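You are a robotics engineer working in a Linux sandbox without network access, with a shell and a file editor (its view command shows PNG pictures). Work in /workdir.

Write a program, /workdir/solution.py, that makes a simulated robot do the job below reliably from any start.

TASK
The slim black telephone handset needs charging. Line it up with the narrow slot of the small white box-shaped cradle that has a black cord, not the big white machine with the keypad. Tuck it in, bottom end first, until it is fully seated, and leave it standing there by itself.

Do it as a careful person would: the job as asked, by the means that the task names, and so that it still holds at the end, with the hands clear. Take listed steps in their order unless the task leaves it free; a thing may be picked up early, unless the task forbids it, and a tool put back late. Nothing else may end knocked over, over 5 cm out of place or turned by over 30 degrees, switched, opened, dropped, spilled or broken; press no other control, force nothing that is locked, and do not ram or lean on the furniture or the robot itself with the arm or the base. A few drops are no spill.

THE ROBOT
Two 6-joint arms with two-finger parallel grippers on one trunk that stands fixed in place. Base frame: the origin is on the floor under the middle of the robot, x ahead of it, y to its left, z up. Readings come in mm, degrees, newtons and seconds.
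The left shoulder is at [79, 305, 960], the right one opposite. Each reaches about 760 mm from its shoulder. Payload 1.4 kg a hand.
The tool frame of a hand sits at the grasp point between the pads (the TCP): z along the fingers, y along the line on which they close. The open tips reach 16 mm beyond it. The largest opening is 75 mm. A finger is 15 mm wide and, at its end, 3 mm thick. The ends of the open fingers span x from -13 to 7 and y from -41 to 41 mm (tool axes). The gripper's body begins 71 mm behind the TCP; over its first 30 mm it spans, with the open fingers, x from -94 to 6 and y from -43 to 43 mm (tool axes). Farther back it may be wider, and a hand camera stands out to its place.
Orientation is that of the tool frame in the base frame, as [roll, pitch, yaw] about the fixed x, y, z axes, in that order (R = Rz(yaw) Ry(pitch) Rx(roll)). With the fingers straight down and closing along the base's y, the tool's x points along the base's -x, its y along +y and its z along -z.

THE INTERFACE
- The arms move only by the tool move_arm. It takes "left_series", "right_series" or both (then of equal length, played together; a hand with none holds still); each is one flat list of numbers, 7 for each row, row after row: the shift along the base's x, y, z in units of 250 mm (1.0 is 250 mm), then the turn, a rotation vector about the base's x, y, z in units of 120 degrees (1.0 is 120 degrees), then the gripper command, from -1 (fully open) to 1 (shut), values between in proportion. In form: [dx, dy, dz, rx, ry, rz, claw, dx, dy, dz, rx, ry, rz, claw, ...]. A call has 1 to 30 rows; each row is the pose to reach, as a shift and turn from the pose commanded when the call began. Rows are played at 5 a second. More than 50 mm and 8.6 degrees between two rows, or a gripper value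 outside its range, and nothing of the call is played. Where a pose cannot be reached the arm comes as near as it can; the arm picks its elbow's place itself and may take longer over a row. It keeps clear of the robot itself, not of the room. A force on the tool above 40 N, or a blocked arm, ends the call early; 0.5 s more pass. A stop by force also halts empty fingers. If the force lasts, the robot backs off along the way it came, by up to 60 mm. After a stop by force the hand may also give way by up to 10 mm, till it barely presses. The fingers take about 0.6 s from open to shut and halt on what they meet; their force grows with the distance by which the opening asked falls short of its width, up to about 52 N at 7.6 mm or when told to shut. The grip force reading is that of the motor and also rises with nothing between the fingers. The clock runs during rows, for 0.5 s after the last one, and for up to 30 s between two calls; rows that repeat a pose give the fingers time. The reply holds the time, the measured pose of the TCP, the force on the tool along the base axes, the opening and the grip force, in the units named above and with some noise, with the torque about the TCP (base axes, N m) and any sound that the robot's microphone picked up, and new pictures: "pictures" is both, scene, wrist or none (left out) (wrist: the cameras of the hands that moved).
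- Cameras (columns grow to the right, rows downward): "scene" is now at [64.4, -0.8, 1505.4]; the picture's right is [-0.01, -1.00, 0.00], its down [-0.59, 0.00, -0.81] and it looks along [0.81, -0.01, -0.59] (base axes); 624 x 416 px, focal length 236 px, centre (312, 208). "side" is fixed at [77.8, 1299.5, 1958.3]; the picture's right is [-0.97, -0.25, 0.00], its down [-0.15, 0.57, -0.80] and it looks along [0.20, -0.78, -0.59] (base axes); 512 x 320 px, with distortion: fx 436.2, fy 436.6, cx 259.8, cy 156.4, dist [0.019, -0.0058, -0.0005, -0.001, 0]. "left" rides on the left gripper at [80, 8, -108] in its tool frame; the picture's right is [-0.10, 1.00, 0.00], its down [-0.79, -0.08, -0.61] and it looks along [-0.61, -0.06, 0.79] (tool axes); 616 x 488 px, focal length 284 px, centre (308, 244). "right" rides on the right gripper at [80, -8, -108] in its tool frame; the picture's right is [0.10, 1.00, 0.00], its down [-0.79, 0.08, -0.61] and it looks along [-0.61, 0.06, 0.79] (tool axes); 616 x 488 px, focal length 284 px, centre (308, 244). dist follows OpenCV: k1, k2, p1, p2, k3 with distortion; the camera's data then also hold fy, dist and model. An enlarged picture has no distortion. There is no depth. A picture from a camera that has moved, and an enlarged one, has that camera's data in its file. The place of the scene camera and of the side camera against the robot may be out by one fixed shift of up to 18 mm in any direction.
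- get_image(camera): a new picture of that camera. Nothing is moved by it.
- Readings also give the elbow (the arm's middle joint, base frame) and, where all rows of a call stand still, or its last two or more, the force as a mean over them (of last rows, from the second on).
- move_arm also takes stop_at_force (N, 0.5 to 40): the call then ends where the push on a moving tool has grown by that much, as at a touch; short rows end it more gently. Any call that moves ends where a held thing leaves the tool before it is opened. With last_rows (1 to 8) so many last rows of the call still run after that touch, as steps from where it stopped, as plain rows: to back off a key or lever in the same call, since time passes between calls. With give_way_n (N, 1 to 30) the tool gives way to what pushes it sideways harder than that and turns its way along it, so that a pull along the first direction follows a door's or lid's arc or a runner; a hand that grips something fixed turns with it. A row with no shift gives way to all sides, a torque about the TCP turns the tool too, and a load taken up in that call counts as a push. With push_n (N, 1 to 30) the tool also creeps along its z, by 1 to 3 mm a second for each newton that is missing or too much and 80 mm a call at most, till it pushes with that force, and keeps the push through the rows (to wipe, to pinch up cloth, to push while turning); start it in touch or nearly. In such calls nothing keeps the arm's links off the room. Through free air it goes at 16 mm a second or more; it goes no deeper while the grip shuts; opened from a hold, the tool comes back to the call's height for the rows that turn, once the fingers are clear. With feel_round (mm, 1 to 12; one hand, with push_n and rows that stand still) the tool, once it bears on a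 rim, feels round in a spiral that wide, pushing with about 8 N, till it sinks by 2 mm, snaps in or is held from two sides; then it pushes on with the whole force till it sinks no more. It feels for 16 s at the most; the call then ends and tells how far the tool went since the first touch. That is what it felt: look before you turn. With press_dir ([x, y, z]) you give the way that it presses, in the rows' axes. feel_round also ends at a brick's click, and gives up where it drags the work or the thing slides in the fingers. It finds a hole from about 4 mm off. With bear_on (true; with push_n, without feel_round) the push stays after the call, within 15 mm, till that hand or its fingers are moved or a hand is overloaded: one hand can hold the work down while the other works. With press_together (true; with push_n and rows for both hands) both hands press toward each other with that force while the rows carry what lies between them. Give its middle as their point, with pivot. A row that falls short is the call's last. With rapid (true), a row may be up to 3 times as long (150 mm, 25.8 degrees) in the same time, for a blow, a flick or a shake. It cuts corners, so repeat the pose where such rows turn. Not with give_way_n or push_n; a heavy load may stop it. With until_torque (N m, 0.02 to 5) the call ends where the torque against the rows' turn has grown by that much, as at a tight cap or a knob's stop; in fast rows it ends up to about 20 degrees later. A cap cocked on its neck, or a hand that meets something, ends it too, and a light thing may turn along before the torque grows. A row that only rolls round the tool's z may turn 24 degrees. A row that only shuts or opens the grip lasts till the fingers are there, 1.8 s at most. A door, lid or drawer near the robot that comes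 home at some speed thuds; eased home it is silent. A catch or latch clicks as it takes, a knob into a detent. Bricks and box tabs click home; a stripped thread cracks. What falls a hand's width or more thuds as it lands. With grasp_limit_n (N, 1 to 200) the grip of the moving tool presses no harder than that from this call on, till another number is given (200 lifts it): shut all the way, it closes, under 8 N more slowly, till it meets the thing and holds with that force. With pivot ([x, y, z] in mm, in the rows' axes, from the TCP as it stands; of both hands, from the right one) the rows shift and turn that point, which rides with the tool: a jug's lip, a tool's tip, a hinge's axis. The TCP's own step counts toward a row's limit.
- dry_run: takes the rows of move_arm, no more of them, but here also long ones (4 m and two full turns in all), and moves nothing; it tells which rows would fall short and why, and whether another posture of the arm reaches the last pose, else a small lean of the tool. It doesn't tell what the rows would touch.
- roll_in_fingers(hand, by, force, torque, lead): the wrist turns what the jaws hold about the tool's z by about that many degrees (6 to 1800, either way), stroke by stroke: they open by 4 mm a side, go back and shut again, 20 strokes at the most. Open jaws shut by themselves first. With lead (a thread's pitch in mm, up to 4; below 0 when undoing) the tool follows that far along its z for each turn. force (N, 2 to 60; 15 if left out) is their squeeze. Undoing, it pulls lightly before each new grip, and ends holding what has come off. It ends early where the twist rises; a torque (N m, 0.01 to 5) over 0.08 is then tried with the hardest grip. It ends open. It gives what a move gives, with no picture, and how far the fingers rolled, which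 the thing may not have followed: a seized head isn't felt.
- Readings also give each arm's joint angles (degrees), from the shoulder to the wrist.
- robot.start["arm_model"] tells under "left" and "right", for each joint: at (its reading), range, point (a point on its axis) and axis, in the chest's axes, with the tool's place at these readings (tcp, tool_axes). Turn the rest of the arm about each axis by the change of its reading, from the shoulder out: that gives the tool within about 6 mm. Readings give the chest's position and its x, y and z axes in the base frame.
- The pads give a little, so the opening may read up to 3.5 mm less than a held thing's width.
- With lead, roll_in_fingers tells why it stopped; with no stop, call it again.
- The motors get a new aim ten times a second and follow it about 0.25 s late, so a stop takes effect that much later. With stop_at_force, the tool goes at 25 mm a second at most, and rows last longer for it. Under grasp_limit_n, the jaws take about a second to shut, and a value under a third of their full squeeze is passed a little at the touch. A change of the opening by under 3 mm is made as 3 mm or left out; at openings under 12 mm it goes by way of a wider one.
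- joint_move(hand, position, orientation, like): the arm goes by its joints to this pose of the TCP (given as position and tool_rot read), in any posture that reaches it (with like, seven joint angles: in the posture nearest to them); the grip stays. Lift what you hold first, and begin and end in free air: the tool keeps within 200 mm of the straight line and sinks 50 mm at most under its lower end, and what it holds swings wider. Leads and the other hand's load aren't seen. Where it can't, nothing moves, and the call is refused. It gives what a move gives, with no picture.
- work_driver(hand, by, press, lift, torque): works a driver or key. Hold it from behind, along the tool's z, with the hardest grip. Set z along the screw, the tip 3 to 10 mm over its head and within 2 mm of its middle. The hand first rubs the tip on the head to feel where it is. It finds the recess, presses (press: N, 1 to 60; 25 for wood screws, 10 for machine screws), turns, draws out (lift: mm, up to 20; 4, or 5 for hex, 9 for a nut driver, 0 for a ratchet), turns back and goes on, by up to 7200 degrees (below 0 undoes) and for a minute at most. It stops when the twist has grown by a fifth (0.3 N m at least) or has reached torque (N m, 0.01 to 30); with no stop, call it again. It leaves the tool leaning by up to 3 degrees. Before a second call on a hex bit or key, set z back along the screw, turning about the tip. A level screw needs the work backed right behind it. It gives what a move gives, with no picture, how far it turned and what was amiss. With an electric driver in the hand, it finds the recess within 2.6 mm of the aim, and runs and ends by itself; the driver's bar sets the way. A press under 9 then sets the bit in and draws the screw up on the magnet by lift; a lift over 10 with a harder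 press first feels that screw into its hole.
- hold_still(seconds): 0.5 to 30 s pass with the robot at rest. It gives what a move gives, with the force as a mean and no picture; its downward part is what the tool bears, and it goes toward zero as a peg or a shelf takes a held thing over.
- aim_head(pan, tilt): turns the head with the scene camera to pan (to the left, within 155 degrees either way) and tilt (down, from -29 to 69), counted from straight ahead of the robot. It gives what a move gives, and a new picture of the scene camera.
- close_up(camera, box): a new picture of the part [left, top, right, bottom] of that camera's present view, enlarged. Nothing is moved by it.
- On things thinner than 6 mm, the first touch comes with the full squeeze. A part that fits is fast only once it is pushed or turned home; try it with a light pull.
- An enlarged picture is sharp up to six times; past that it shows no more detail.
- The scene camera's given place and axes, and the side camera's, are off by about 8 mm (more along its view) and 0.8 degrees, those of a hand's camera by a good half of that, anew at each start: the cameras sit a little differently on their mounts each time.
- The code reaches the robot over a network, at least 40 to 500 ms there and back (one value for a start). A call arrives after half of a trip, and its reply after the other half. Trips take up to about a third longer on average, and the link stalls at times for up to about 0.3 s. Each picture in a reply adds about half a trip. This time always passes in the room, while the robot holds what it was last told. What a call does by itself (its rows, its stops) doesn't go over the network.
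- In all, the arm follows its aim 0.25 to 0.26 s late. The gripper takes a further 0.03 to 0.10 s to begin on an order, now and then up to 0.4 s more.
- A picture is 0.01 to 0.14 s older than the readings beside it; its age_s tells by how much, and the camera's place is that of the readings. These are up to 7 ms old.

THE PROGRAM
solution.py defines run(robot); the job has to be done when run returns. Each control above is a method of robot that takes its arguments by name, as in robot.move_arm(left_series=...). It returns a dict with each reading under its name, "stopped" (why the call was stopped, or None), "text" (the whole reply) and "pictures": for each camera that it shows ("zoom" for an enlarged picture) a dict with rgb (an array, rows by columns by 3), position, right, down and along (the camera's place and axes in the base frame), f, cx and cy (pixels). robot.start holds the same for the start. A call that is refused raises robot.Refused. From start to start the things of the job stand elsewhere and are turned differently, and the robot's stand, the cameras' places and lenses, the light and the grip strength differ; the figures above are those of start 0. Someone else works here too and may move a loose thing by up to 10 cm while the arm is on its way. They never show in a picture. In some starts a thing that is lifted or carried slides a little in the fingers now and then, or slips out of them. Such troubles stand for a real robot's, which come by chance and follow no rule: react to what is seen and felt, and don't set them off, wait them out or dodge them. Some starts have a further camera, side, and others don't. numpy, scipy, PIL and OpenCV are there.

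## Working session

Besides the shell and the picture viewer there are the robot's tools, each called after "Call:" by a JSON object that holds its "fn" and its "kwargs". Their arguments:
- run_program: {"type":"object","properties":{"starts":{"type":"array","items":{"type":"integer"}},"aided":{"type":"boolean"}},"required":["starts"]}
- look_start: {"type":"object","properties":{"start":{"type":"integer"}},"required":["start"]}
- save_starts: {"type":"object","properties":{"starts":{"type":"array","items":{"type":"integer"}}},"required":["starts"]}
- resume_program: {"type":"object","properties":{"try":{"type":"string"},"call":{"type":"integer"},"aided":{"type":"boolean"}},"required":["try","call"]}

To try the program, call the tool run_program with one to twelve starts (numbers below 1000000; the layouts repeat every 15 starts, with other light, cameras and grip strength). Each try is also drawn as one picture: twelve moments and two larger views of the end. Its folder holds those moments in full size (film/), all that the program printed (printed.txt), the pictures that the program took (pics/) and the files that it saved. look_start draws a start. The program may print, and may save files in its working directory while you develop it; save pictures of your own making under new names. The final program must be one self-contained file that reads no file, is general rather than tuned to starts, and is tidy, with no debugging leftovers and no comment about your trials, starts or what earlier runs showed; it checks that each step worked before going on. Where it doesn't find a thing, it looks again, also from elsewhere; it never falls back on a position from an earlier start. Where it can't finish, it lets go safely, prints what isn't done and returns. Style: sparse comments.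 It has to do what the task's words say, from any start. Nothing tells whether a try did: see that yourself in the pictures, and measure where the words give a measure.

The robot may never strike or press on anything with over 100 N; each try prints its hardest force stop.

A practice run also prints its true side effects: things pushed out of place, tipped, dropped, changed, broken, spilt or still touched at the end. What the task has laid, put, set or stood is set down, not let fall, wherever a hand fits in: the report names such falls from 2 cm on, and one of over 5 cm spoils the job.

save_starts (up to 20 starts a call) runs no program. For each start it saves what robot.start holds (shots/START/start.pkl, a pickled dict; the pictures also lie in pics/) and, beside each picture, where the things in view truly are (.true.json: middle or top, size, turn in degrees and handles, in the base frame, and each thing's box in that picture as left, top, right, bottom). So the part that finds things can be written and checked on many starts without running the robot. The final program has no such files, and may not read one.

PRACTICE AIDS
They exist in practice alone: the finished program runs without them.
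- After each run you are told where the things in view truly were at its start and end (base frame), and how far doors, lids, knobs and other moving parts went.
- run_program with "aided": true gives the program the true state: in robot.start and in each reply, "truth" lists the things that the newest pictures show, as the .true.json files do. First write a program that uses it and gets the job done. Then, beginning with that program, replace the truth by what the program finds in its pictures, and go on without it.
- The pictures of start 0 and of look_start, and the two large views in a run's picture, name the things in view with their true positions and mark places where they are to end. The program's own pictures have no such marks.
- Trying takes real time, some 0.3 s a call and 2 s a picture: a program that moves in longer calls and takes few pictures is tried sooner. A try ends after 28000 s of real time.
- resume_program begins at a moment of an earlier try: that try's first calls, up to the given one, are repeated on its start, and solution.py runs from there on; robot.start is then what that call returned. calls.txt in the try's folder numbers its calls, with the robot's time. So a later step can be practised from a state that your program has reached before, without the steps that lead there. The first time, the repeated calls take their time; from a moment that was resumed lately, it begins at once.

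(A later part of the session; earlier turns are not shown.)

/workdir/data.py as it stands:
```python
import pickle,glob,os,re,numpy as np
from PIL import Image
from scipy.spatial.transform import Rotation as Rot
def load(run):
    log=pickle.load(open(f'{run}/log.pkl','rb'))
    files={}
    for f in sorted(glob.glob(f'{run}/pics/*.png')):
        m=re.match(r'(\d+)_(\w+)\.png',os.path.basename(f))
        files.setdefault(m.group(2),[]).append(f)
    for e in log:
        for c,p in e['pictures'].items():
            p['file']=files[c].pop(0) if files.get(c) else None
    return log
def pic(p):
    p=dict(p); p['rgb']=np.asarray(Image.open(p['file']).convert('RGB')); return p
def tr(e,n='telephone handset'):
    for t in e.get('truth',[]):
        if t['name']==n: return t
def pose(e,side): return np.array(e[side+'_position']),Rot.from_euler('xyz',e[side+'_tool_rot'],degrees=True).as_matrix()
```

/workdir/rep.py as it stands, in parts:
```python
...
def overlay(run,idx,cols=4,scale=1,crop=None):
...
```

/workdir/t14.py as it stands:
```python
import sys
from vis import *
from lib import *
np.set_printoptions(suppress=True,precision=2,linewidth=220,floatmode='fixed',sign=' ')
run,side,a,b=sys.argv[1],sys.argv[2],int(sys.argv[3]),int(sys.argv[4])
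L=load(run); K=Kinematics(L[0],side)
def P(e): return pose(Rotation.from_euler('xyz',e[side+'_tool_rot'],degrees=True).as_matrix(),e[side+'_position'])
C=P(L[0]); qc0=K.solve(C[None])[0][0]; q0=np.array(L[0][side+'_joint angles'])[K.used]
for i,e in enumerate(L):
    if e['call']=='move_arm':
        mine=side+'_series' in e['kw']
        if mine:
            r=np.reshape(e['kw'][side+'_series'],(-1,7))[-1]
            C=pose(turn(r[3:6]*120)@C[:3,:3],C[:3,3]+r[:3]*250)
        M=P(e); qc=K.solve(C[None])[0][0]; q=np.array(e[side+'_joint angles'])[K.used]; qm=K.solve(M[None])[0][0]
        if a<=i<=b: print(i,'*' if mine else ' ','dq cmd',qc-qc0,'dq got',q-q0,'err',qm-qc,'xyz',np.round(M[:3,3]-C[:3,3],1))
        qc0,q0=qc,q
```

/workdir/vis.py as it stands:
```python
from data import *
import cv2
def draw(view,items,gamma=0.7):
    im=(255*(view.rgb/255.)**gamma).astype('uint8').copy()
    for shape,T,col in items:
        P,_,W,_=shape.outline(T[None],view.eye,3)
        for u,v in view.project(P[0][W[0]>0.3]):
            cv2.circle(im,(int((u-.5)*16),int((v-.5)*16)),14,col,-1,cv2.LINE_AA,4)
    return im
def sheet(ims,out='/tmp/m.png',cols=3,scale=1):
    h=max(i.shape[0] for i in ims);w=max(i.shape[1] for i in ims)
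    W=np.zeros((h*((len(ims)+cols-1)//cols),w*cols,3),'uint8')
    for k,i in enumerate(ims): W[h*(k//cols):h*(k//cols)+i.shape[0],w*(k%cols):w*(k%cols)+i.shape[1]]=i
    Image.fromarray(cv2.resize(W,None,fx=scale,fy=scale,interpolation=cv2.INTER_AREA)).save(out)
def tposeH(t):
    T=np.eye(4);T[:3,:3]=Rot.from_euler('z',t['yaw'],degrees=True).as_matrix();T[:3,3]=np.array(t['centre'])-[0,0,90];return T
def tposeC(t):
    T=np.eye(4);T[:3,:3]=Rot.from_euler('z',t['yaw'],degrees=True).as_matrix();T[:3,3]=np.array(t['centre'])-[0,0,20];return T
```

Call:
{"fn": "run_program", "kwargs": {"starts": [31,33,35,38], "aided": true}}

```text
start 31: the program ran to its end; ended at 128 s after 84 calls; force stops 0; side effects: none; picture: runs/008_start31/film.png
truly, at the start (base frame, mm): telephone handset middle [582.0, -81.0, 1005.0], turned -49.0 degrees; phone cradle slot top [559.0, -149.0, 926.0], turned 45.0 degrees; phone cradle cord middle [581.0, -275.0, 839.0]; phone cradle plug middle [593.0, -256.0, 800.0], turned -45.0 degrees; phone cradle middle [559.0, -149.0, 935.0], turned -45.0 degrees; candy dish cover middle [594.0, 113.0, 945.0], turned -47.0 degrees; dog treat bag middle [488.0, -332.0, 615.0], turned -65.0 degrees; amber tumbler middle [718.0, 244.0, 965.0], turned -47.0 degrees; blind vane middle [549.0, -599.0, 982.0], turned to 0.0 degrees (shut -15.0, open 60.0); blind vane middle [515.0, -633.0, 982.0], turned to 0.0 degrees (shut -15.0, open 60.0); blind vane middle [482.0, -667.0, 982.0], turned to 0.0 degrees (shut -15.0, open 60.0); blind vane middle [448.0, -701.0, 982.0], turned to 0.0 degrees (shut -15.0, open 60.0); answering machine middle [817.0, -336.0, 957.0], turned -135.0 degrees; trail mix pouch middle [806.0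, 198.0, 1000.0], turned -80.0 degrees; blind vane middle [414.0, -735.0, 982.0], turned to 0.0 degrees (shut -15.0, open 60.0)
truly, at the end (base frame, mm): telephone handset middle [556.0, -148.0, 1017.0], turned -45.0 degrees; phone cradle slot top [559.0, -149.0, 926.0], turned 45.0 degrees; blind vane middle [549.0, -599.0, 982.0], turned to 0.0 degrees (shut -15.0, open 60.0); blind vane middle [515.0, -633.0, 982.0], turned to 0.0 degrees (shut -15.0, open 60.0); blind vane middle [482.0, -667.0, 982.0], turned to 0.0 degrees (shut -15.0, open 60.0); blind vane middle [448.0, -701.0, 982.0], turned to 0.0 degrees (shut -15.0, open 60.0); phone cradle middle [559.0, -149.0, 935.0], turned -45.0 degrees; blind vane middle [414.0, -735.0, 982.0], turned to 0.0 degrees (shut -15.0, open 60.0); blind vane middle [380.0, -769.0, 982.0], turned to 0.0 degrees (shut -15.0, open 60.0); phone cradle cord middle [581.0, -275.0, 839.0]
truly, parts that move: blind vane turns from -15 (shut) to 60 (open) degrees: 0 at the start, 0 to 0 on the way, 0 at the end; blind vane turns from -15 (shut) to 60 (open) degrees: 0 at the start, 0 to 0 on the way, 0 at the end; blind vane turns from -15 (shut) to 60 (open) degrees: 0 at the start, 0 to 0 on the way, 0 at the end; blind vane turns from -15 (shut) to 60 (open) degrees: 0 at the start, 0 to 0 on the way, 0 at the end; blind vane turns from -15 (shut) to 60 (open) degrees: 0 at the start, 0 to 0 on the way, 0 at the end; glasses case lid turns from 0 (shut) to 105 (open) degrees: -0 at the start, -0 to -0 on the way, -0 at the end; blind vane turns from -15 (shut) to 60 (open) degrees: 0 at the start, 0 to 0 on the way, 0 at the end; blind vane turns from -15 (shut) to 60 (open) degrees: 0 at the start, 0 to 0 on the way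, 0 at the end
The handset stands in its cradle.

start 33: the program ran to its end; ended at 155 s after 92 calls; force stops 0; side effects: none; picture: runs/008_start33/film.png
truly, at the start (base frame, mm): telephone handset middle [635.0, -12.0, 1005.0], turned -104.0 degrees; phone cradle slot top [550.0, -210.0, 926.0], turned 90.0 degrees; tissue box middle [480.0, 400.0, 1005.0], turned -88.0 degrees; phone cradle middle [550.0, -210.0, 935.0], turned 0.0 degrees; cork coaster middle [385.0, 680.0, 919.0], turned 9.0 degrees; phone cradle cord middle [655.0, -284.0, 839.0]; recipe box lid middle [509.0, 640.0, 984.0], turned to -0.0 degrees (shut 0.0, open 105.0); amber tumbler middle [385.0, 180.0, 965.0], turned -2.0 degrees; recipe box middle [510.0, 640.0, 943.0], turned -90.0 degrees; trail mix pouch middle [480.0, 210.0, 1000.0], turned -35.0 degrees; dog treat bag middle [630.0, -390.0, 615.0], turned -20.0 degrees; candy dish cover middle [390.0, 0.0, 945.0], turned -2.0 degrees; card index box lid middle [660.0, 600.0, 1062.0], turned to -0.0 degrees (shut 0.0, open 105.0)
truly, at the end (base frame, mm): telephone handset middle [555.0, -211.0, 1017.0], turned -179.0 degrees; phone cradle slot top [551.0, -210.0, 926.0], turned 90.0 degrees; tissue box middle [480.0, 400.0, 1005.0], turned -88.0 degrees; trail mix pouch middle [480.0, 210.0, 1000.0], turned -35.0 degrees; amber tumbler middle [385.0, 180.0, 965.0], turned -2.0 degrees; recipe box lid middle [509.0, 640.0, 984.0], turned to -0.0 degrees (shut 0.0, open 105.0); phone cradle middle [551.0, -210.0, 935.0], turned 0.0 degrees; stud finder middle [690.0, 370.0, 1000.0], turned -60.0 degrees; recipe box middle [510.0, 640.0, 943.0], turned -90.0 degrees; card index box lid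 middle [660.0, 600.0, 1062.0], turned to -0.0 degrees (shut 0.0, open 105.0); cork coaster middle [385.0, 680.0, 919.0], turned 9.0 degrees; glasses case lid middle [650.0, 170.0, 952.0], turned to -0.0 degrees (shut 0.0, open 105.0)
truly, parts that move: recipe box lid turns from 0 (shut) to 105 (open) degrees: -0 at the start, -0 to -0 on the way, -0 at the end; card index box lid turns from 0 (shut) to 105 (open) degrees: -0 at the start, -0 to -0 on the way, -0 at the end; glasses case lid turns from 0 (shut) to 105 (open) degrees: -0 at the start, -0 to -0 on the way, -0 at the end; blind vane turns from -15 (shut) to 60 (open) degrees: 0 at the start, 0 to 0 on the way, 0 at the end
Setback: no arm can take the handset to the cradle.
The handset stands in its cradle.

start 35: the program crashed; ended at 95 s after 53 calls; force stops 0; side effects: black handset is still touched; picture: runs/008_start35/film.png
truly, at the start (base frame, mm): telephone handset middle [698.0, -158.0, 1005.0], turned 179.0 degrees; phone cradle slot top [600.0, -210.0, 926.0], turned 90.0 degrees; amber tumbler middle [435.0, 180.0, 965.0], turned -2.0 degrees; tissue box middle [530.0, 400.0, 1005.0], turned -88.0 degrees; trail mix pouch middle [530.0, 210.0, 1000.0], turned -35.0 degrees; phone cradle middle [600.0, -210.0, 935.0], turned 0.0 degrees; candy dish cover middle [440.0, 0.0, 945.0], turned -2.0 degrees; phone cradle cord middle [705.0, -284.0, 839.0]; phone cradle plug middle [700.0, -262.0, 800.0], turned 0.0 degrees; cork coaster middle [435.0, 680.0, 919.0], turned 9.0 degrees; end cupboard left door middle [409.0, 340.0, 493.0], turned to 0.0 degrees (shut 0.0, open 100.0); glasses case middle [700.0, 170.0, 926.0], turned -80.0 degrees; glasses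 case lid middle [700.0, 170.0, 952.0], turned to -0.0 degrees (shut 0.0, open 105.0); recipe box middle [560.0, 640.0, 943.0], turned -90.0 degrees; recipe box lid middle [559.0, 640.0, 984.0], turned to -0.0 degrees (shut 0.0, open 105.0)
truly, at the end (base frame, mm): telephone handset middle [682.0, -173.0, 1025.0], turned 167.0 degrees; phone cradle slot top [598.0, -211.0, 926.0], turned 90.0 degrees; phone cradle middle [598.0, -211.0, 935.0], turned 0.0 degrees; phone cradle cord middle [705.0, -283.0, 839.0]; answering machine middle [915.0, -160.0, 957.0], turned -90.0 degrees; phone cradle plug middle [700.0, -262.0, 800.0], turned 0.0 degrees; tissue box middle [530.0, 400.0, 1005.0], turned -88.0 degrees; mints pouch middle [895.0, 70.0, 1019.0], turned -90.0 degrees; trail mix pouch middle [530.0, 210.0, 1000.0], turned -35.0 degrees; candy dish cover middle [440.0, 0.0, 945.0], turned -2.0 degrees; amber tumbler middle [435.0, 180.0, 965.0], turned -2.0 degrees; odds basket middle [870.0, 100.0, 975.0], turned -90.0 degrees; toy flower middle [850.0, 138.0, 1043.0], turned -60.0 degrees; glasses case lid middle [700.0, 170.0, 952.0], turned to -0.0 degrees (shut 0.0, open 105.0); glasses case middle [700.0, 170.0, 926.0], turned -80.0 degrees; recipe box lid middle [559.0, 640.0, 984.0], turned to -0.0 degrees (shut 0.0, open 105.0)
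truly, parts that move: end cupboard left door turns from 0 (shut) to 100 (open) degrees: 0 at the start, 0 to 0 on the way, 0 at the end; glasses case lid turns from 0 (shut) to 105 (open) degrees: -0 at the start, -0 to -0 on the way, -0 at the end; recipe box lid turns from 0 (shut) to 105 (open) degrees: -0 at the start, -0 to -0 on the way, -0 at the end
Setback: the cradle isn't where it was.
Traceback (most recent call last):
  File "solution.py", line 813, in run
    job.carry()
    ~~~~~~~~~^^
  File "solution.py", line 732, in carry
    self.sight_roughly()
    ~~~~~~~~~~~~~~~~~~^^
  File "solution.py", line 690, in sight_roughly
    self.find_cradle()
    ~~~~~~~~~~~~~~~~^^
  File "solution.py", line 668, in find_cradle
    raise Setback("the cradle isn't where it was")
<run_path>.Setback: the cradle isn't where it was

During handling of the above exception, another exception occurred:

Traceback (most recent call last):
  File "solution.py", line 848, in run
    try: _run(spy)
         ~~~~^^^^^
  File "solution.py", line 824, in run
    job.let_go()
    ~~~~~~~~~~^^
  File "solution.py", line 779, in let_go
    self.hand.settle(shifted(self.home, LIFT * UP), 5, 80)
    ~~~~~~~~~~~~~~~~^^^^^^^^^^^^^^^^^^^^^^^^^^^^^^^^^^^^^^
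  File "solution.py", line 413, in settle
    self.move(goal, speed)
    ~~~~~~~~~^^^^^^^^^^^^^
  File "solution.py", line 409, in move
    raise Setback(f"the {self.side} arm stopped: {reply['stopped']}")
<run_path>.Setback: the right arm stopped: stopped in row 2 (right hand): the arm was blocked; the commanded pose is now the measured one

start 38: the program ran to its end; ended at 123 s after 64 calls; force stops 0; side effects: none; picture: runs/008_start38/film.png
truly, at the start (base frame, mm): telephone handset middle [616.0, 120.0, 1005.0], turned -13.0 degrees; phone cradle slot top [550.0, -60.0, 926.0], turned 90.0 degrees; amber tumbler middle [385.0, 330.0, 965.0], turned -2.0 degrees; tissue box middle [480.0, 550.0, 1005.0], turned -88.0 degrees; trail mix pouch middle [480.0, 360.0, 1000.0], turned -35.0 degrees; phone cradle middle [550.0, -60.0, 935.0], turned 0.0 degrees; phone cradle cord middle [655.0, -134.0, 839.0]; phone cradle plug middle [650.0, -112.0, 800.0], turned 0.0 degrees; dog treat bag middle [630.0, -240.0, 615.0], turned -20.0 degrees; candy dish cover middle [390.0, 150.0, 945.0], turned -2.0 degrees; cork coaster middle [385.0, 830.0, 919.0], turned 9.0 degrees; recipe box lid middle [509.0, 790.0, 984.0], turned to -0.0 degrees (shut 0.0, open 105.0); recipe box middle [510.0, 790.0, 943.0], turned -90.0 degrees; glasses case lid middle [650.0, 320.0, 952.0], turned to -0.0 degrees (shut 0.0, open 105.0)
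truly, at the end (base frame, mm): telephone handset middle [552.0, -59.0, 1017.0], turned 1.0 degrees; phone cradle slot top [550.0, -60.0, 926.0], turned 90.0 degrees; trail mix pouch middle [480.0, 360.0, 1000.0], turned -35.0 degrees; amber tumbler middle [385.0, 330.0, 965.0], turned -2.0 degrees; tissue box middle [480.0, 550.0, 1005.0], turned -88.0 degrees; candy dish cover middle [390.0, 150.0, 945.0], turned -2.0 degrees; glasses case lid middle [650.0, 320.0, 952.0], turned to -0.0 degrees (shut 0.0, open 105.0); glasses case middle [650.0, 320.0, 926.0], turned -80.0 degrees; stud finder middle [690.0, 520.0, 1000.0], turned -60.0 degrees
truly, parts that move: recipe box lid turns from 0 (shut) to 105 (open) degrees: -0 at the start, -0 to -0 on the way, -0 at the end; glasses case lid turns from 0 (shut) to 105 (open) degrees: -0 at the start, -0 to -0 on the way, -0 at the end; blind vane turns from -15 (shut) to 60 (open) degrees: 0 at the start, 0 to 0 on the way, 0 at the end; blind vane turns from -15 (shut) to 60 (open) degrees: 0 at the start, 0 to 0 on the way, 0 at the end; blind vane turns from -15 (shut) to 60 (open) degrees: 0 at the start, 0 to 0 on the way, 0 at the end
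The handset stands in its cradle.
```

```bash
cd /workdir; python3 rep.py runs/008_start35 m | cut -c1-200; python3 rep.py runs/008_start33 | cut -c1-200
```

```text
4 locate scene True <735.8 -163.6 877.3 y168 t0.4,0.4> 0.89 0.96 
5 locate scene True <714.0 -158.3 891.8 y168 t0.4,0.3> 0.92 0.93 
6 locate scene False <612.3 -206.1 893.4 y-0 t0.5,0.0> 0.92 0.95 
6 survey <688.5 -152.4 915.0 y168 t0.0,0.0> <592.2 -198.8 915.0 y-0 t0.0,0.0>  TRUE H[698.0, -158.0, 1005.0] y179.0 C[600.0, -210.0, 935.0] y0.0
6 plan right [0.00 180.00 33.03 15.00] 
  7 t13 r d[  0.    0.  113.3] w[0. 0. 0.] n6 -> [ 309.  -300.6  995.7] g75.0 
  8 t16 r d[ 21.    0.  204.3] w[ -0.4 -49.5  -0.2] n10 -> [ 330.2 -301.4 1199.7] g75.0 
  9 t19 r d[265.1 169.3 -29.7] w[ -0.9 -10.4 -12.2] n11 -> [ 574.5 -146.7 1176.4] g75.0 
  10 t20 r d[ 20.8  14.6 -35.9] w[-0.1  0.4 -1.4] n5 -> [ 594.1 -132.2 1134.6] g75.0 
12 locate right True <711.0 -142.8 945.0 y164 t4.2,-3.1> 0.94 0.99 
  13 t27 r d[ 62.3  -6.2 -10.6] w[ -3.6 -15.2  -4.1] n9 -> [ 655.5 -134.7 1127.9] g75.0 
  14 t28 r d[ 0.9 -3.7 -3.9] w[-0.3  0.5 -0.2] n1 -> [ 656.2 -139.9 1121.7] g75.0 
15 refit <707.7 -149.8 942.7 y155 t3.8,-6.0> 0.98 0.98  TRUE H[698.0, -158.0, 1005.0] y179.0
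  16 t31 r d[ 37.9 -18.6 -50. ] w[ 0.2 -0.4  0.2] n6 -> [ 691.3 -159.  1084.5] g75.0 
  17 t32 r d[  2.8   0.5 -12.8] w[-0.3  1.3  0.5] n2 -> [ 694.2 -159.  1072. ] g75.0 
18 refit <698.2 -149.1 942.3 y158 t4.0,-5.9> 0.99 0.96  TRUE H[698.0, -158.0, 1005.0] y179.0
  19 t34 r d[-9.4  0.9 -0.7] w[-0.1  0.1  0.1] n1 -> [ 688.5 -158.3 1051.6] g75.0 
  20 t35 r d[-3.7  0.2 19.7] w[ 0.7 -2.  -0.2] n2 -> [ 685.8 -158.7 1073.2] g75.0 
21 refit <695.9 -145.3 943.0 y162 t3.8,-5.8> 1.00 0.95  TRUE H[698.0, -158.0, 1005.0] y179.0
  22 t38 r d[0. 0. 0.] w[0. 0. 0.] n5 -> [ 686.2 -157.7 1073.4] g27.7 
  23 t40 r d[ 0.  0. 85.] w[0. 0. 0.] n8 -> [ 682.5 -159.1 1151. ] g27.7 
  24 t41 r d[3.7 1.4 7.4] w[0. 0. 0.] n1 -> [ 684.4 -158.9 1156.2] g27.7 
  25 t44 r d[-92.2 -39.9 -26.2] w[-1.1  1.9 15.8] n7 -> [ 590.2 -197.3 1102.4] g27.7 
  26 t45 r d[ 2.  -1.5 27.6] w[ 1.8 -5.2  0.4] n3 -> [ 592.  -199.4 1140.8] g27.7 
26 stations [105.  21. 560.  32.] [150.  21. 560.   0.] 16.21 31.25 45.00 
  27 t47 l d[  0.    0.  113.6] w[0. 0. 0.] n6 -> [304.8 300.5 995.6] g75.0 
  28 t50 l d[ 25.2   0.  204.4] w[  0.3 -50.6   0. ] n11 -> [ 330.5  300.6 1201.7] g75.0 
  29 t54 l d[224.7 -86.1 -44.8] w[ -1.4  -3.8 -42.9] n12 -> [ 556.   216.5 1163. ] g75.0 
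32 locate left False <595.7 -205.9 935.4 y4 t-12.9,-0.9> 0.73 0.94 
33 locate left False <595.9 -205.8 935.5 y3 t-12.9,-0.8> 0.75 0.94 
34 locate left False <689.5 -436.6 864.1 y-161 t6.2,-3.1> 0.62 0.98 
34 rough <595.9 -205.8 935.5 y3 t-12.9,-0.8> <611.8 -221.5 987.8 y-173 t-2.1,1.1> 0.82 
  35 t62 l d[-216.   163.5   37. ] w[ 1.2  5.  42.2] n10 -> [ 342.2  377.1 1196.3] g75.0 
  36 t64 r d[-17.7  52.7  40.9] w[-0.3  2.1 -0.4] n5 -> [ 572.8 -149.5 1184.6] g27.7 
36 stations [110.  21. 420.  16.] [155.  21. 560. -16.] 20.25 18.69 45.00 
  37 t69 l d[ 177.2 -264.   -38.5] w[ -1.5  -4.1 -53. ] n15 -> [ 516.5  116.4 1160.6] g75.0 
40 locate left False <596.5 -217.0 918.6 y1 t-0.6,1.9> 0.94 0.99 
40 rough <596.5 -217.0 918.6 y1 t-0.6,1.9> <587.5 -171.4 1030.3 y-170 t-0.6,3.1> 0.74 
  41 t76 l d[-176.5  263.6   39.4] w[ 1.5  4.1 52.8] n11 -> [ 343.   377.5 1193.4] g75.0 
  42 t77 r d[  8.9 -44.8 -27.2] w[ 0.2  0.8 -0.4] n4 -> [ 584.  -191.4 1149.8] g27.7 
  43 t78 r d[-2.3 -2.2  8.4] w[-0.  -1.3  0.4] n1 -> [ 582.1 -193.  1157.9] g27.7 
43 stations [110.  21. 490.  16.] [155.  21. 560.   0.] 22.53 15.84 45.00 
  44 t83 l d[ 161.4 -250.   -33.6] w[ -1.5  -4.7 -53. ] n15 -> [ 501.6  129.8 1165.7] g75.0 
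47 locate left False <574.3 -170.2 956.6 y92 t-13.6,0.7> 0.69 0.98 
48 locate left False <610.5 -315.8 937.1 y106 t-4.8,0.1> 0.59 0.82 
49 locate left False <602.4 -258.9 930.8 y13 t1.2,-1.5> 0.61 0.95 
49 setback the cradle isn't where it was 
  50 t91 l d[-161.6  250.2   34.3] w[ 1.6  4.4 53.2] n11 -> [ 341.4  377.2 1196.6] g75.0 
  51 t92 r d[0.  0.  0.4] w[0. 0. 0.] n1 -> [ 582.2 -193.7 1158. ] g27.7 
  52 t94 r d[104.   36.    0.4] w[  0.3  -0.8 -15.6] n7 -> [ 678.  -161.9 1186.3] g27.7 
  53 t95 r d[  8.2   4.2 -27.9] w[-0.1  4.1 -1.1] n2 -> [ 684.3 -158.8 1143.4] g27.7 stopped in row 2 (right hand): the arm was blocked; the commanded pose is now the measured one
end clock 95.3
4 locate scene True <636.9 -15.8 897.9 y-107 t0.3,0.8> 0.97 0.74 
5 locate scene False <551.2 -214.0 898.1 y-0 t0.0,-0.7> 0.93 0.97 
5 survey <620.2 -15.5 915.0 y-107 t0.0,0.0> <537.1 -208.0 915.0 y-0 t0.0,0.0>  TRUE H[635.0, -12.0, 1005.0] y-104.0 C[550.0, -210.0, 935.0] y0.0
5 plan right [0.00 180.00 26.74 5.00] 
11 locate right True <657.4 -3.4 914.7 y-120 t-6.6,0.1> 0.92 0.99 
11 plan right [0.00 180.00 30.98 5.00] 
15 locate right True <704.4 84.0 887.1 y-163 t-7.9,2.7> 0.85 0.75 
16 locate right True <671.4 22.4 913.0 y-133 t-1.8,-0.6> 0.76 0.78 
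17 locate right True <671.4 22.8 912.9 y-133 t-1.9,-0.4> 0.76 0.79 
17 setback no arm can take the handset to the cradle 
22 locate scene True <637.5 -15.8 897.4 y-107 t0.4,0.9> 0.97 0.74 
23 locate scene False <551.2 -214.0 898.0 y-0 t0.0,-0.6> 0.93 0.97 
23 survey <620.3 -15.5 915.0 y-107 t0.0,0.0> <537.1 -208.1 915.0 y-0 t0.0,0.0>  TRUE H[635.0, -12.0, 1005.0] y-104.0 C[550.0, -210.0, 935.0] y0.0
23 plan right [0.00 180.00 26.84 5.00] 
27 locate right True <653.0 -20.1 916.4 y65 t-5.1,-1.6> 0.97 0.76 
29 refit <648.1 -10.9 915.2 y-115 t-1.3,-2.7> 0.99 0.99  TRUE H[635.0, -12.0, 1005.0] y-104.0
32 refit <645.3 -12.5 917.8 y-116 t-1.3,-3.3> 0.99 0.99  TRUE H[635.0, -12.0, 1005.0] y-104.0
36 stations [100.  21. 560.  32.] [145.  21. 560.   0.] 16.95 29.96 45.00 
42 locate left False <551.9 -212.9 915.8 y-0 t-0.6,1.4> 0.95 1.00 
42 rough <551.9 -212.9 915.8 y-0 t-0.6,1.4> <537.8 -217.6 1001.6 y-173 t-0.4,2.2> 0.79 
45 cradle_view left <551.8 -212.3 916.0 y-0 t-0.5,1.5> 0.93 
49 locate left False <556.8 -202.4 917.2 y-179 t-0.9,0.8> 0.95 0.95 
50 cradle_view left <555.9 -201.8 917.6 y1 t-0.9,0.9> 0.95 
50 measure <-1.3 11.8 62.7 y0 t-0.1,-0.7> <1.1 0.9 62.7 y180 t0.1,-0.4> [0.99 1.00]  TRUE t1 y-179.0 err[-3.3  3.   0.7]
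52 cradle_view left <556.1 -201.9 917.5 y1 t-0.8,0.9> 0.95 
55 cradle_view left <554.7 -208.9 916.1 y0 t-0.4,1.4> 0.93 
55 measure <-1.0 3.1 60.1 y-0 t-0.3,-0.4> <-0.3 1.2 59.7 y-180 t-0.1,-0.1> [1.00 0.99]  TRUE t1 y-179.0 err[-3.7  4.7  1.1]
66 cradle_view left <555.7 -209.0 916.2 y0 t-0.7,1.4> 0.96 
69 cradle_view left <557.1 -201.7 917.9 y2 t-1.3,0.6> 0.96 
69 measure <3.8 -1.6 14.8 y180 t1.5,-0.8> <1.9 0.2 20.1 y180 t0.2,-0.8> [0.96 0.93]  TRUE t2 y-179.0 err[-0.6  1.2  1.8]
73 cradle_view left <557.2 -201.7 917.7 y2 t-1.1,0.8> 0.97 
76 cradle_view left <555.7 -208.3 915.9 y1 t-0.3,1.3> 0.95 
76 measure <1.3 -1.0 14.1 y179 t0.7,0.3> <2.0 -0.6 14.5 y180 t0.1,-0.4> [0.87 0.90]  TRUE t1 y-180.0 err[-1.2  0.9  2.1]
80 cradle_view left <555.7 -208.7 915.9 y1 t-0.5,1.3> 0.97 
83 cradle_view left <557.6 -202.2 917.5 y2 t-1.0,0.7> 0.95 
83 measure <3.2 -0.8 12.9 y0 t-1.1,-1.4> <2.8 0.3 14.2 y180 t0.1,-0.8> [0.96 0.81]  TRUE t1 y-179.0 err[-2.   1.9  0.8]
87 cradle_view left <557.9 -202.5 917.3 y2 t-1.1,0.8> 0.94 
90 cradle_view left <555.7 -209.0 916.0 y1 t-0.4,1.4> 0.94 
90 measure <3.7 -1.1 11.7 y1 t-0.7,-0.6> <3.2 -0.8 12.9 y-180 t-1.1,-1.4> [0.93 0.97]  TRUE t0 y-179.0 err[-1.2  1.  -0.3]
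end clock 154.7
```

View /workdir/runs/008_start35/film.png

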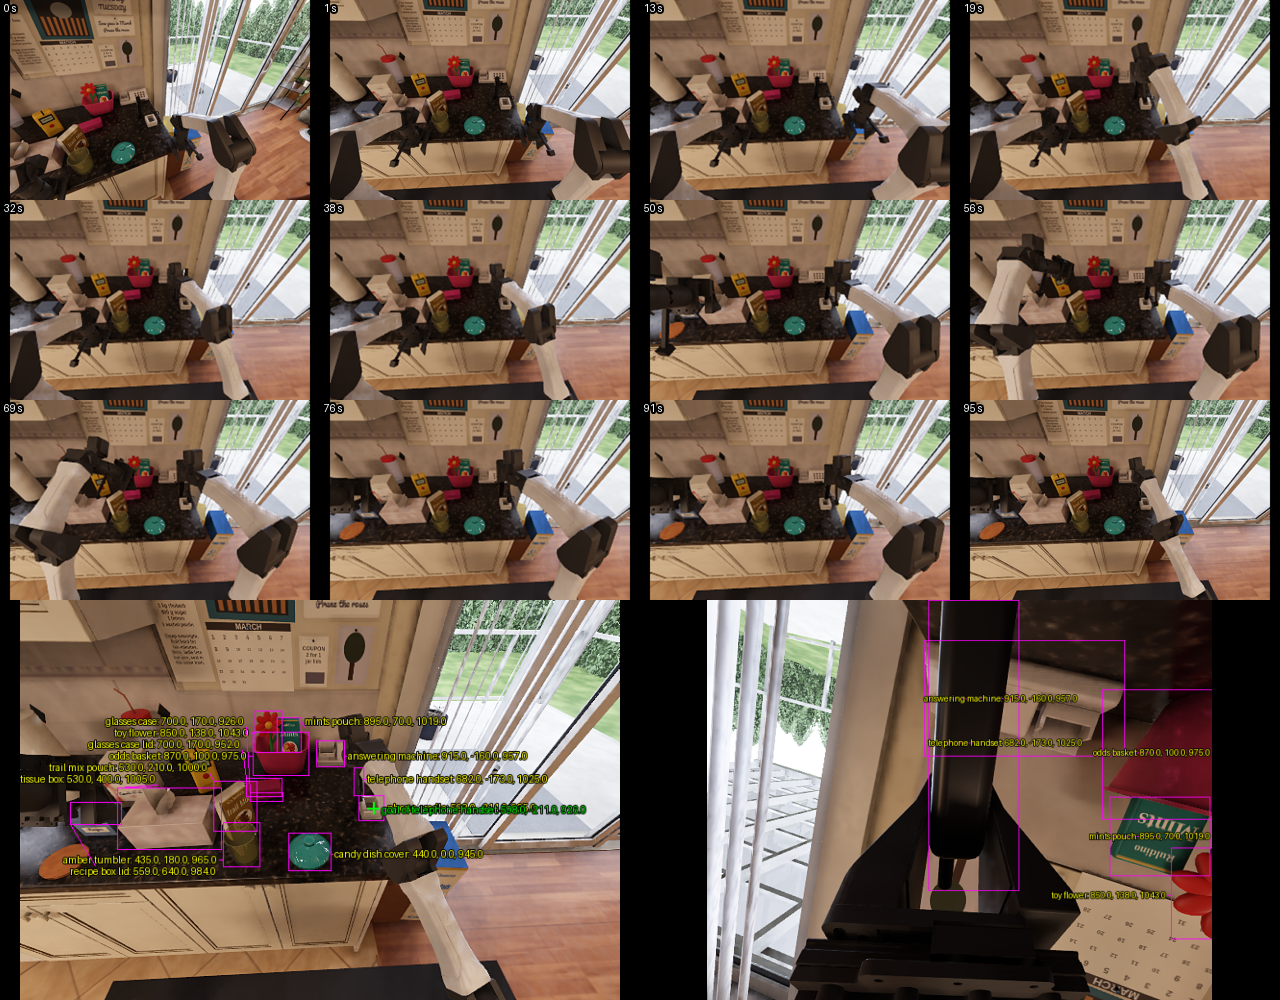

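```bash
cd /workdir && python3 -c "
import rep
rep.overlay('runs/008_start35',[4,5,12,31,33,40,46,47],cols=4,scale=.8)
import shutil; shutil.copy('/tmp/m.png','/tmp/m1.png')
rep.overlay('runs/008_start33',[10,11,14,15,27,45,50,55],cols=4,scale=.8)"; python3 t14.py runs/008_start35 right 5 53 | grep '\*' | sed 's/  */ /g'
```

```text
7 * dq cmd [ 0.00 -3.79 -22.07 25.86 0.00 0.00] dq got [ -0.10 -3.40 -21.40 25.60 0.00 0.00] err [-0.03 0.36 0.72 -0.28 0.01 0.07] xyz [-1.40 -0.10 -4.30]
8 * dq cmd [ 0.18 -22.24 -19.22 -8.05 0.31 0.22] dq got [ 0.10 -22.50 -19.50 -7.10 0.30 0.00] err [-0.11 0.24 0.30 0.66 0.09 -0.16] xyz [-1.20 -0.90 -4.60]
9 * dq cmd [ 25.29 58.14 -51.69 -12.53 32.04 19.81] dq got [ 24.40 60.00 -61.10 -4.60 29.90 19.60] err [-1.04 0.96 -6.86 7.42 -2.04 -0.43] xyz [-22.00 -15.50 1.80]
10 * dq cmd [ 0.76 5.58 -1.58 -2.75 1.63 1.54] dq got [ 0.90 -2.10 15.00 -11.00 1.60 1.60] err [-0.98 -5.71 7.74 0.15 -2.27 -0.40] xyz [-23.10 -15.70 -4.10]
13 * dq cmd [ -0.85 6.05 3.72 -25.99 7.51 -8.33] dq got [ -0.40 -1.20 18.40 -34.80 7.50 -8.20] err [ -0.51 -12.97 22.33 -8.61 -2.13 -0.30] xyz [-24.00 -12.00 -0.10]
14 * dq cmd [-0.36 -0.36 1.24 -0.38 -0.16 -0.09] dq got [-0.50 -0.10 0.90 0.00 0.00 -0.20] err [ -0.62 -12.56 21.78 -8.05 -2.01 -0.33] xyz [-24.20 -13.50 -2.40]
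16 * dq cmd [-3.46 4.93 3.33 -9.54 -3.51 -1.38] dq got [-3.50 4.50 2.60 -9.70 -3.10 -1.40] err [ -0.59 -13.02 21.09 -8.19 -1.49 -0.36] xyz [-26.90 -13.90 10.40]
17 * dq cmd [-0.18 1.39 -0.67 0.54 -0.64 -0.07] dq got [-0.20 1.10 0.10 -0.10 -0.50 0.00] err [ -0.65 -13.35 21.88 -8.78 -1.49 -0.26] xyz [-26.80 -14.40 10.70]
19 * dq cmd [ 0.43 -4.70 8.86 -3.95 0.35 0.04] dq got [ 0.30 -0.70 4.10 -1.00 0.00 0.00] err [-0.85 -9.37 17.18 -5.98 -1.89 -0.34] xyz [-23.10 -14.60 -9.00]
20 * dq cmd [ 0.22 -2.05 0.85 -0.92 0.43 0.02] dq got [ 0.10 -2.10 0.60 -1.10 0.10 -0.20] err [-0.97 -9.43 17.00 -6.28 -2.17 -0.63] xyz [-22.10 -15.10 -7.20]
22 * dq cmd [ 0.00 0.00 0.00 0.00 0.00 0.00] dq got [ 0.00 -0.10 0.30 -0.50 -0.10 0.30] err [-0.94 -9.42 17.05 -6.50 -2.28 -0.27] xyz [-21.70 -14.10 -7.00]
23 * dq cmd [ -0.07 -0.94 -13.75 12.52 -0.58 -1.14] dq got [ 0.00 10.80 -38.30 27.50 0.00 0.00] err [-0.87 1.72 -6.22 7.73 -1.72 0.84] xyz [-25.40 -15.50 -14.40]
24 * dq cmd [-0.02 -0.42 0.21 -0.31 -0.14 -0.27] dq got [ 0.00 -0.50 0.80 -1.70 0.00 0.00] err [-0.87 1.78 -5.83 6.39 -1.49 1.10] xyz [-27.20 -16.70 -16.60]
25 * dq cmd [ -5.00 -29.68 47.32 -16.09 -19.22 -5.58] dq got [ -5.40 -37.50 66.90 -24.70 -19.70 -7.10] err [-1.19 -5.68 12.83 -1.69 -1.90 -0.35] xyz [-29.20 -15.20 -44.20]
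26 * dq cmd [-0.47 -1.66 0.66 -4.53 -0.94 -0.00] dq got [-0.70 -3.00 1.30 -6.00 -1.50 -0.30] err [-1.44 -7.11 13.63 -3.27 -2.57 -0.73] xyz [-29.40 -15.70 -33.40]
36 * dq cmd [ 7.57 5.62 -19.80 17.02 7.70 2.11] dq got [ 7.90 2.20 -14.40 14.30 7.70 1.90] err [ -1.15 -10.47 19.08 -6.06 -2.49 -0.86] xyz [-30.90 -18.50 -30.50]
42 * dq cmd [-6.06 -4.26 12.00 -7.38 -5.58 -0.85] dq got [-6.40 -1.40 8.20 -5.20 -5.60 -0.70] err [-1.34 -7.57 15.20 -3.87 -2.46 -0.71] xyz [-28.70 -15.60 -38.00]
43 * dq cmd [-0.26 -1.09 0.74 -1.06 -0.55 -0.56] dq got [-0.20 -0.90 0.30 -0.60 -0.60 -0.30] err [-1.37 -7.42 14.73 -3.34 -2.61 -0.49] xyz [-28.30 -14.90 -38.30]
51 * dq cmd [-0.00 0.03 -0.14 0.11 -0.00 -0.00] dq got [ 0.00 0.00 0.00 0.00 0.00 0.00] err [-1.43 -7.45 14.84 -3.42 -2.57 -0.50] xyz [-28.20 -15.60 -38.60]
52 * dq cmd [ 4.23 30.01 -41.00 9.51 18.67 3.33] dq got [ 4.60 38.50 -63.10 21.60 18.70 4.60] err [-1.06 0.30 -5.64 7.74 -2.58 0.69] xyz [-36.40 -19.80 -10.70]
53 * dq cmd [ 0.12 2.05 0.00 2.47 0.72 1.75] dq got [ 0.10 1.40 3.80 0.20 0.20 0.40] err [-1.09 0.07 -2.68 5.98 -3.04 -0.51] xyz [-38.30 -20.90 -25.70]
```

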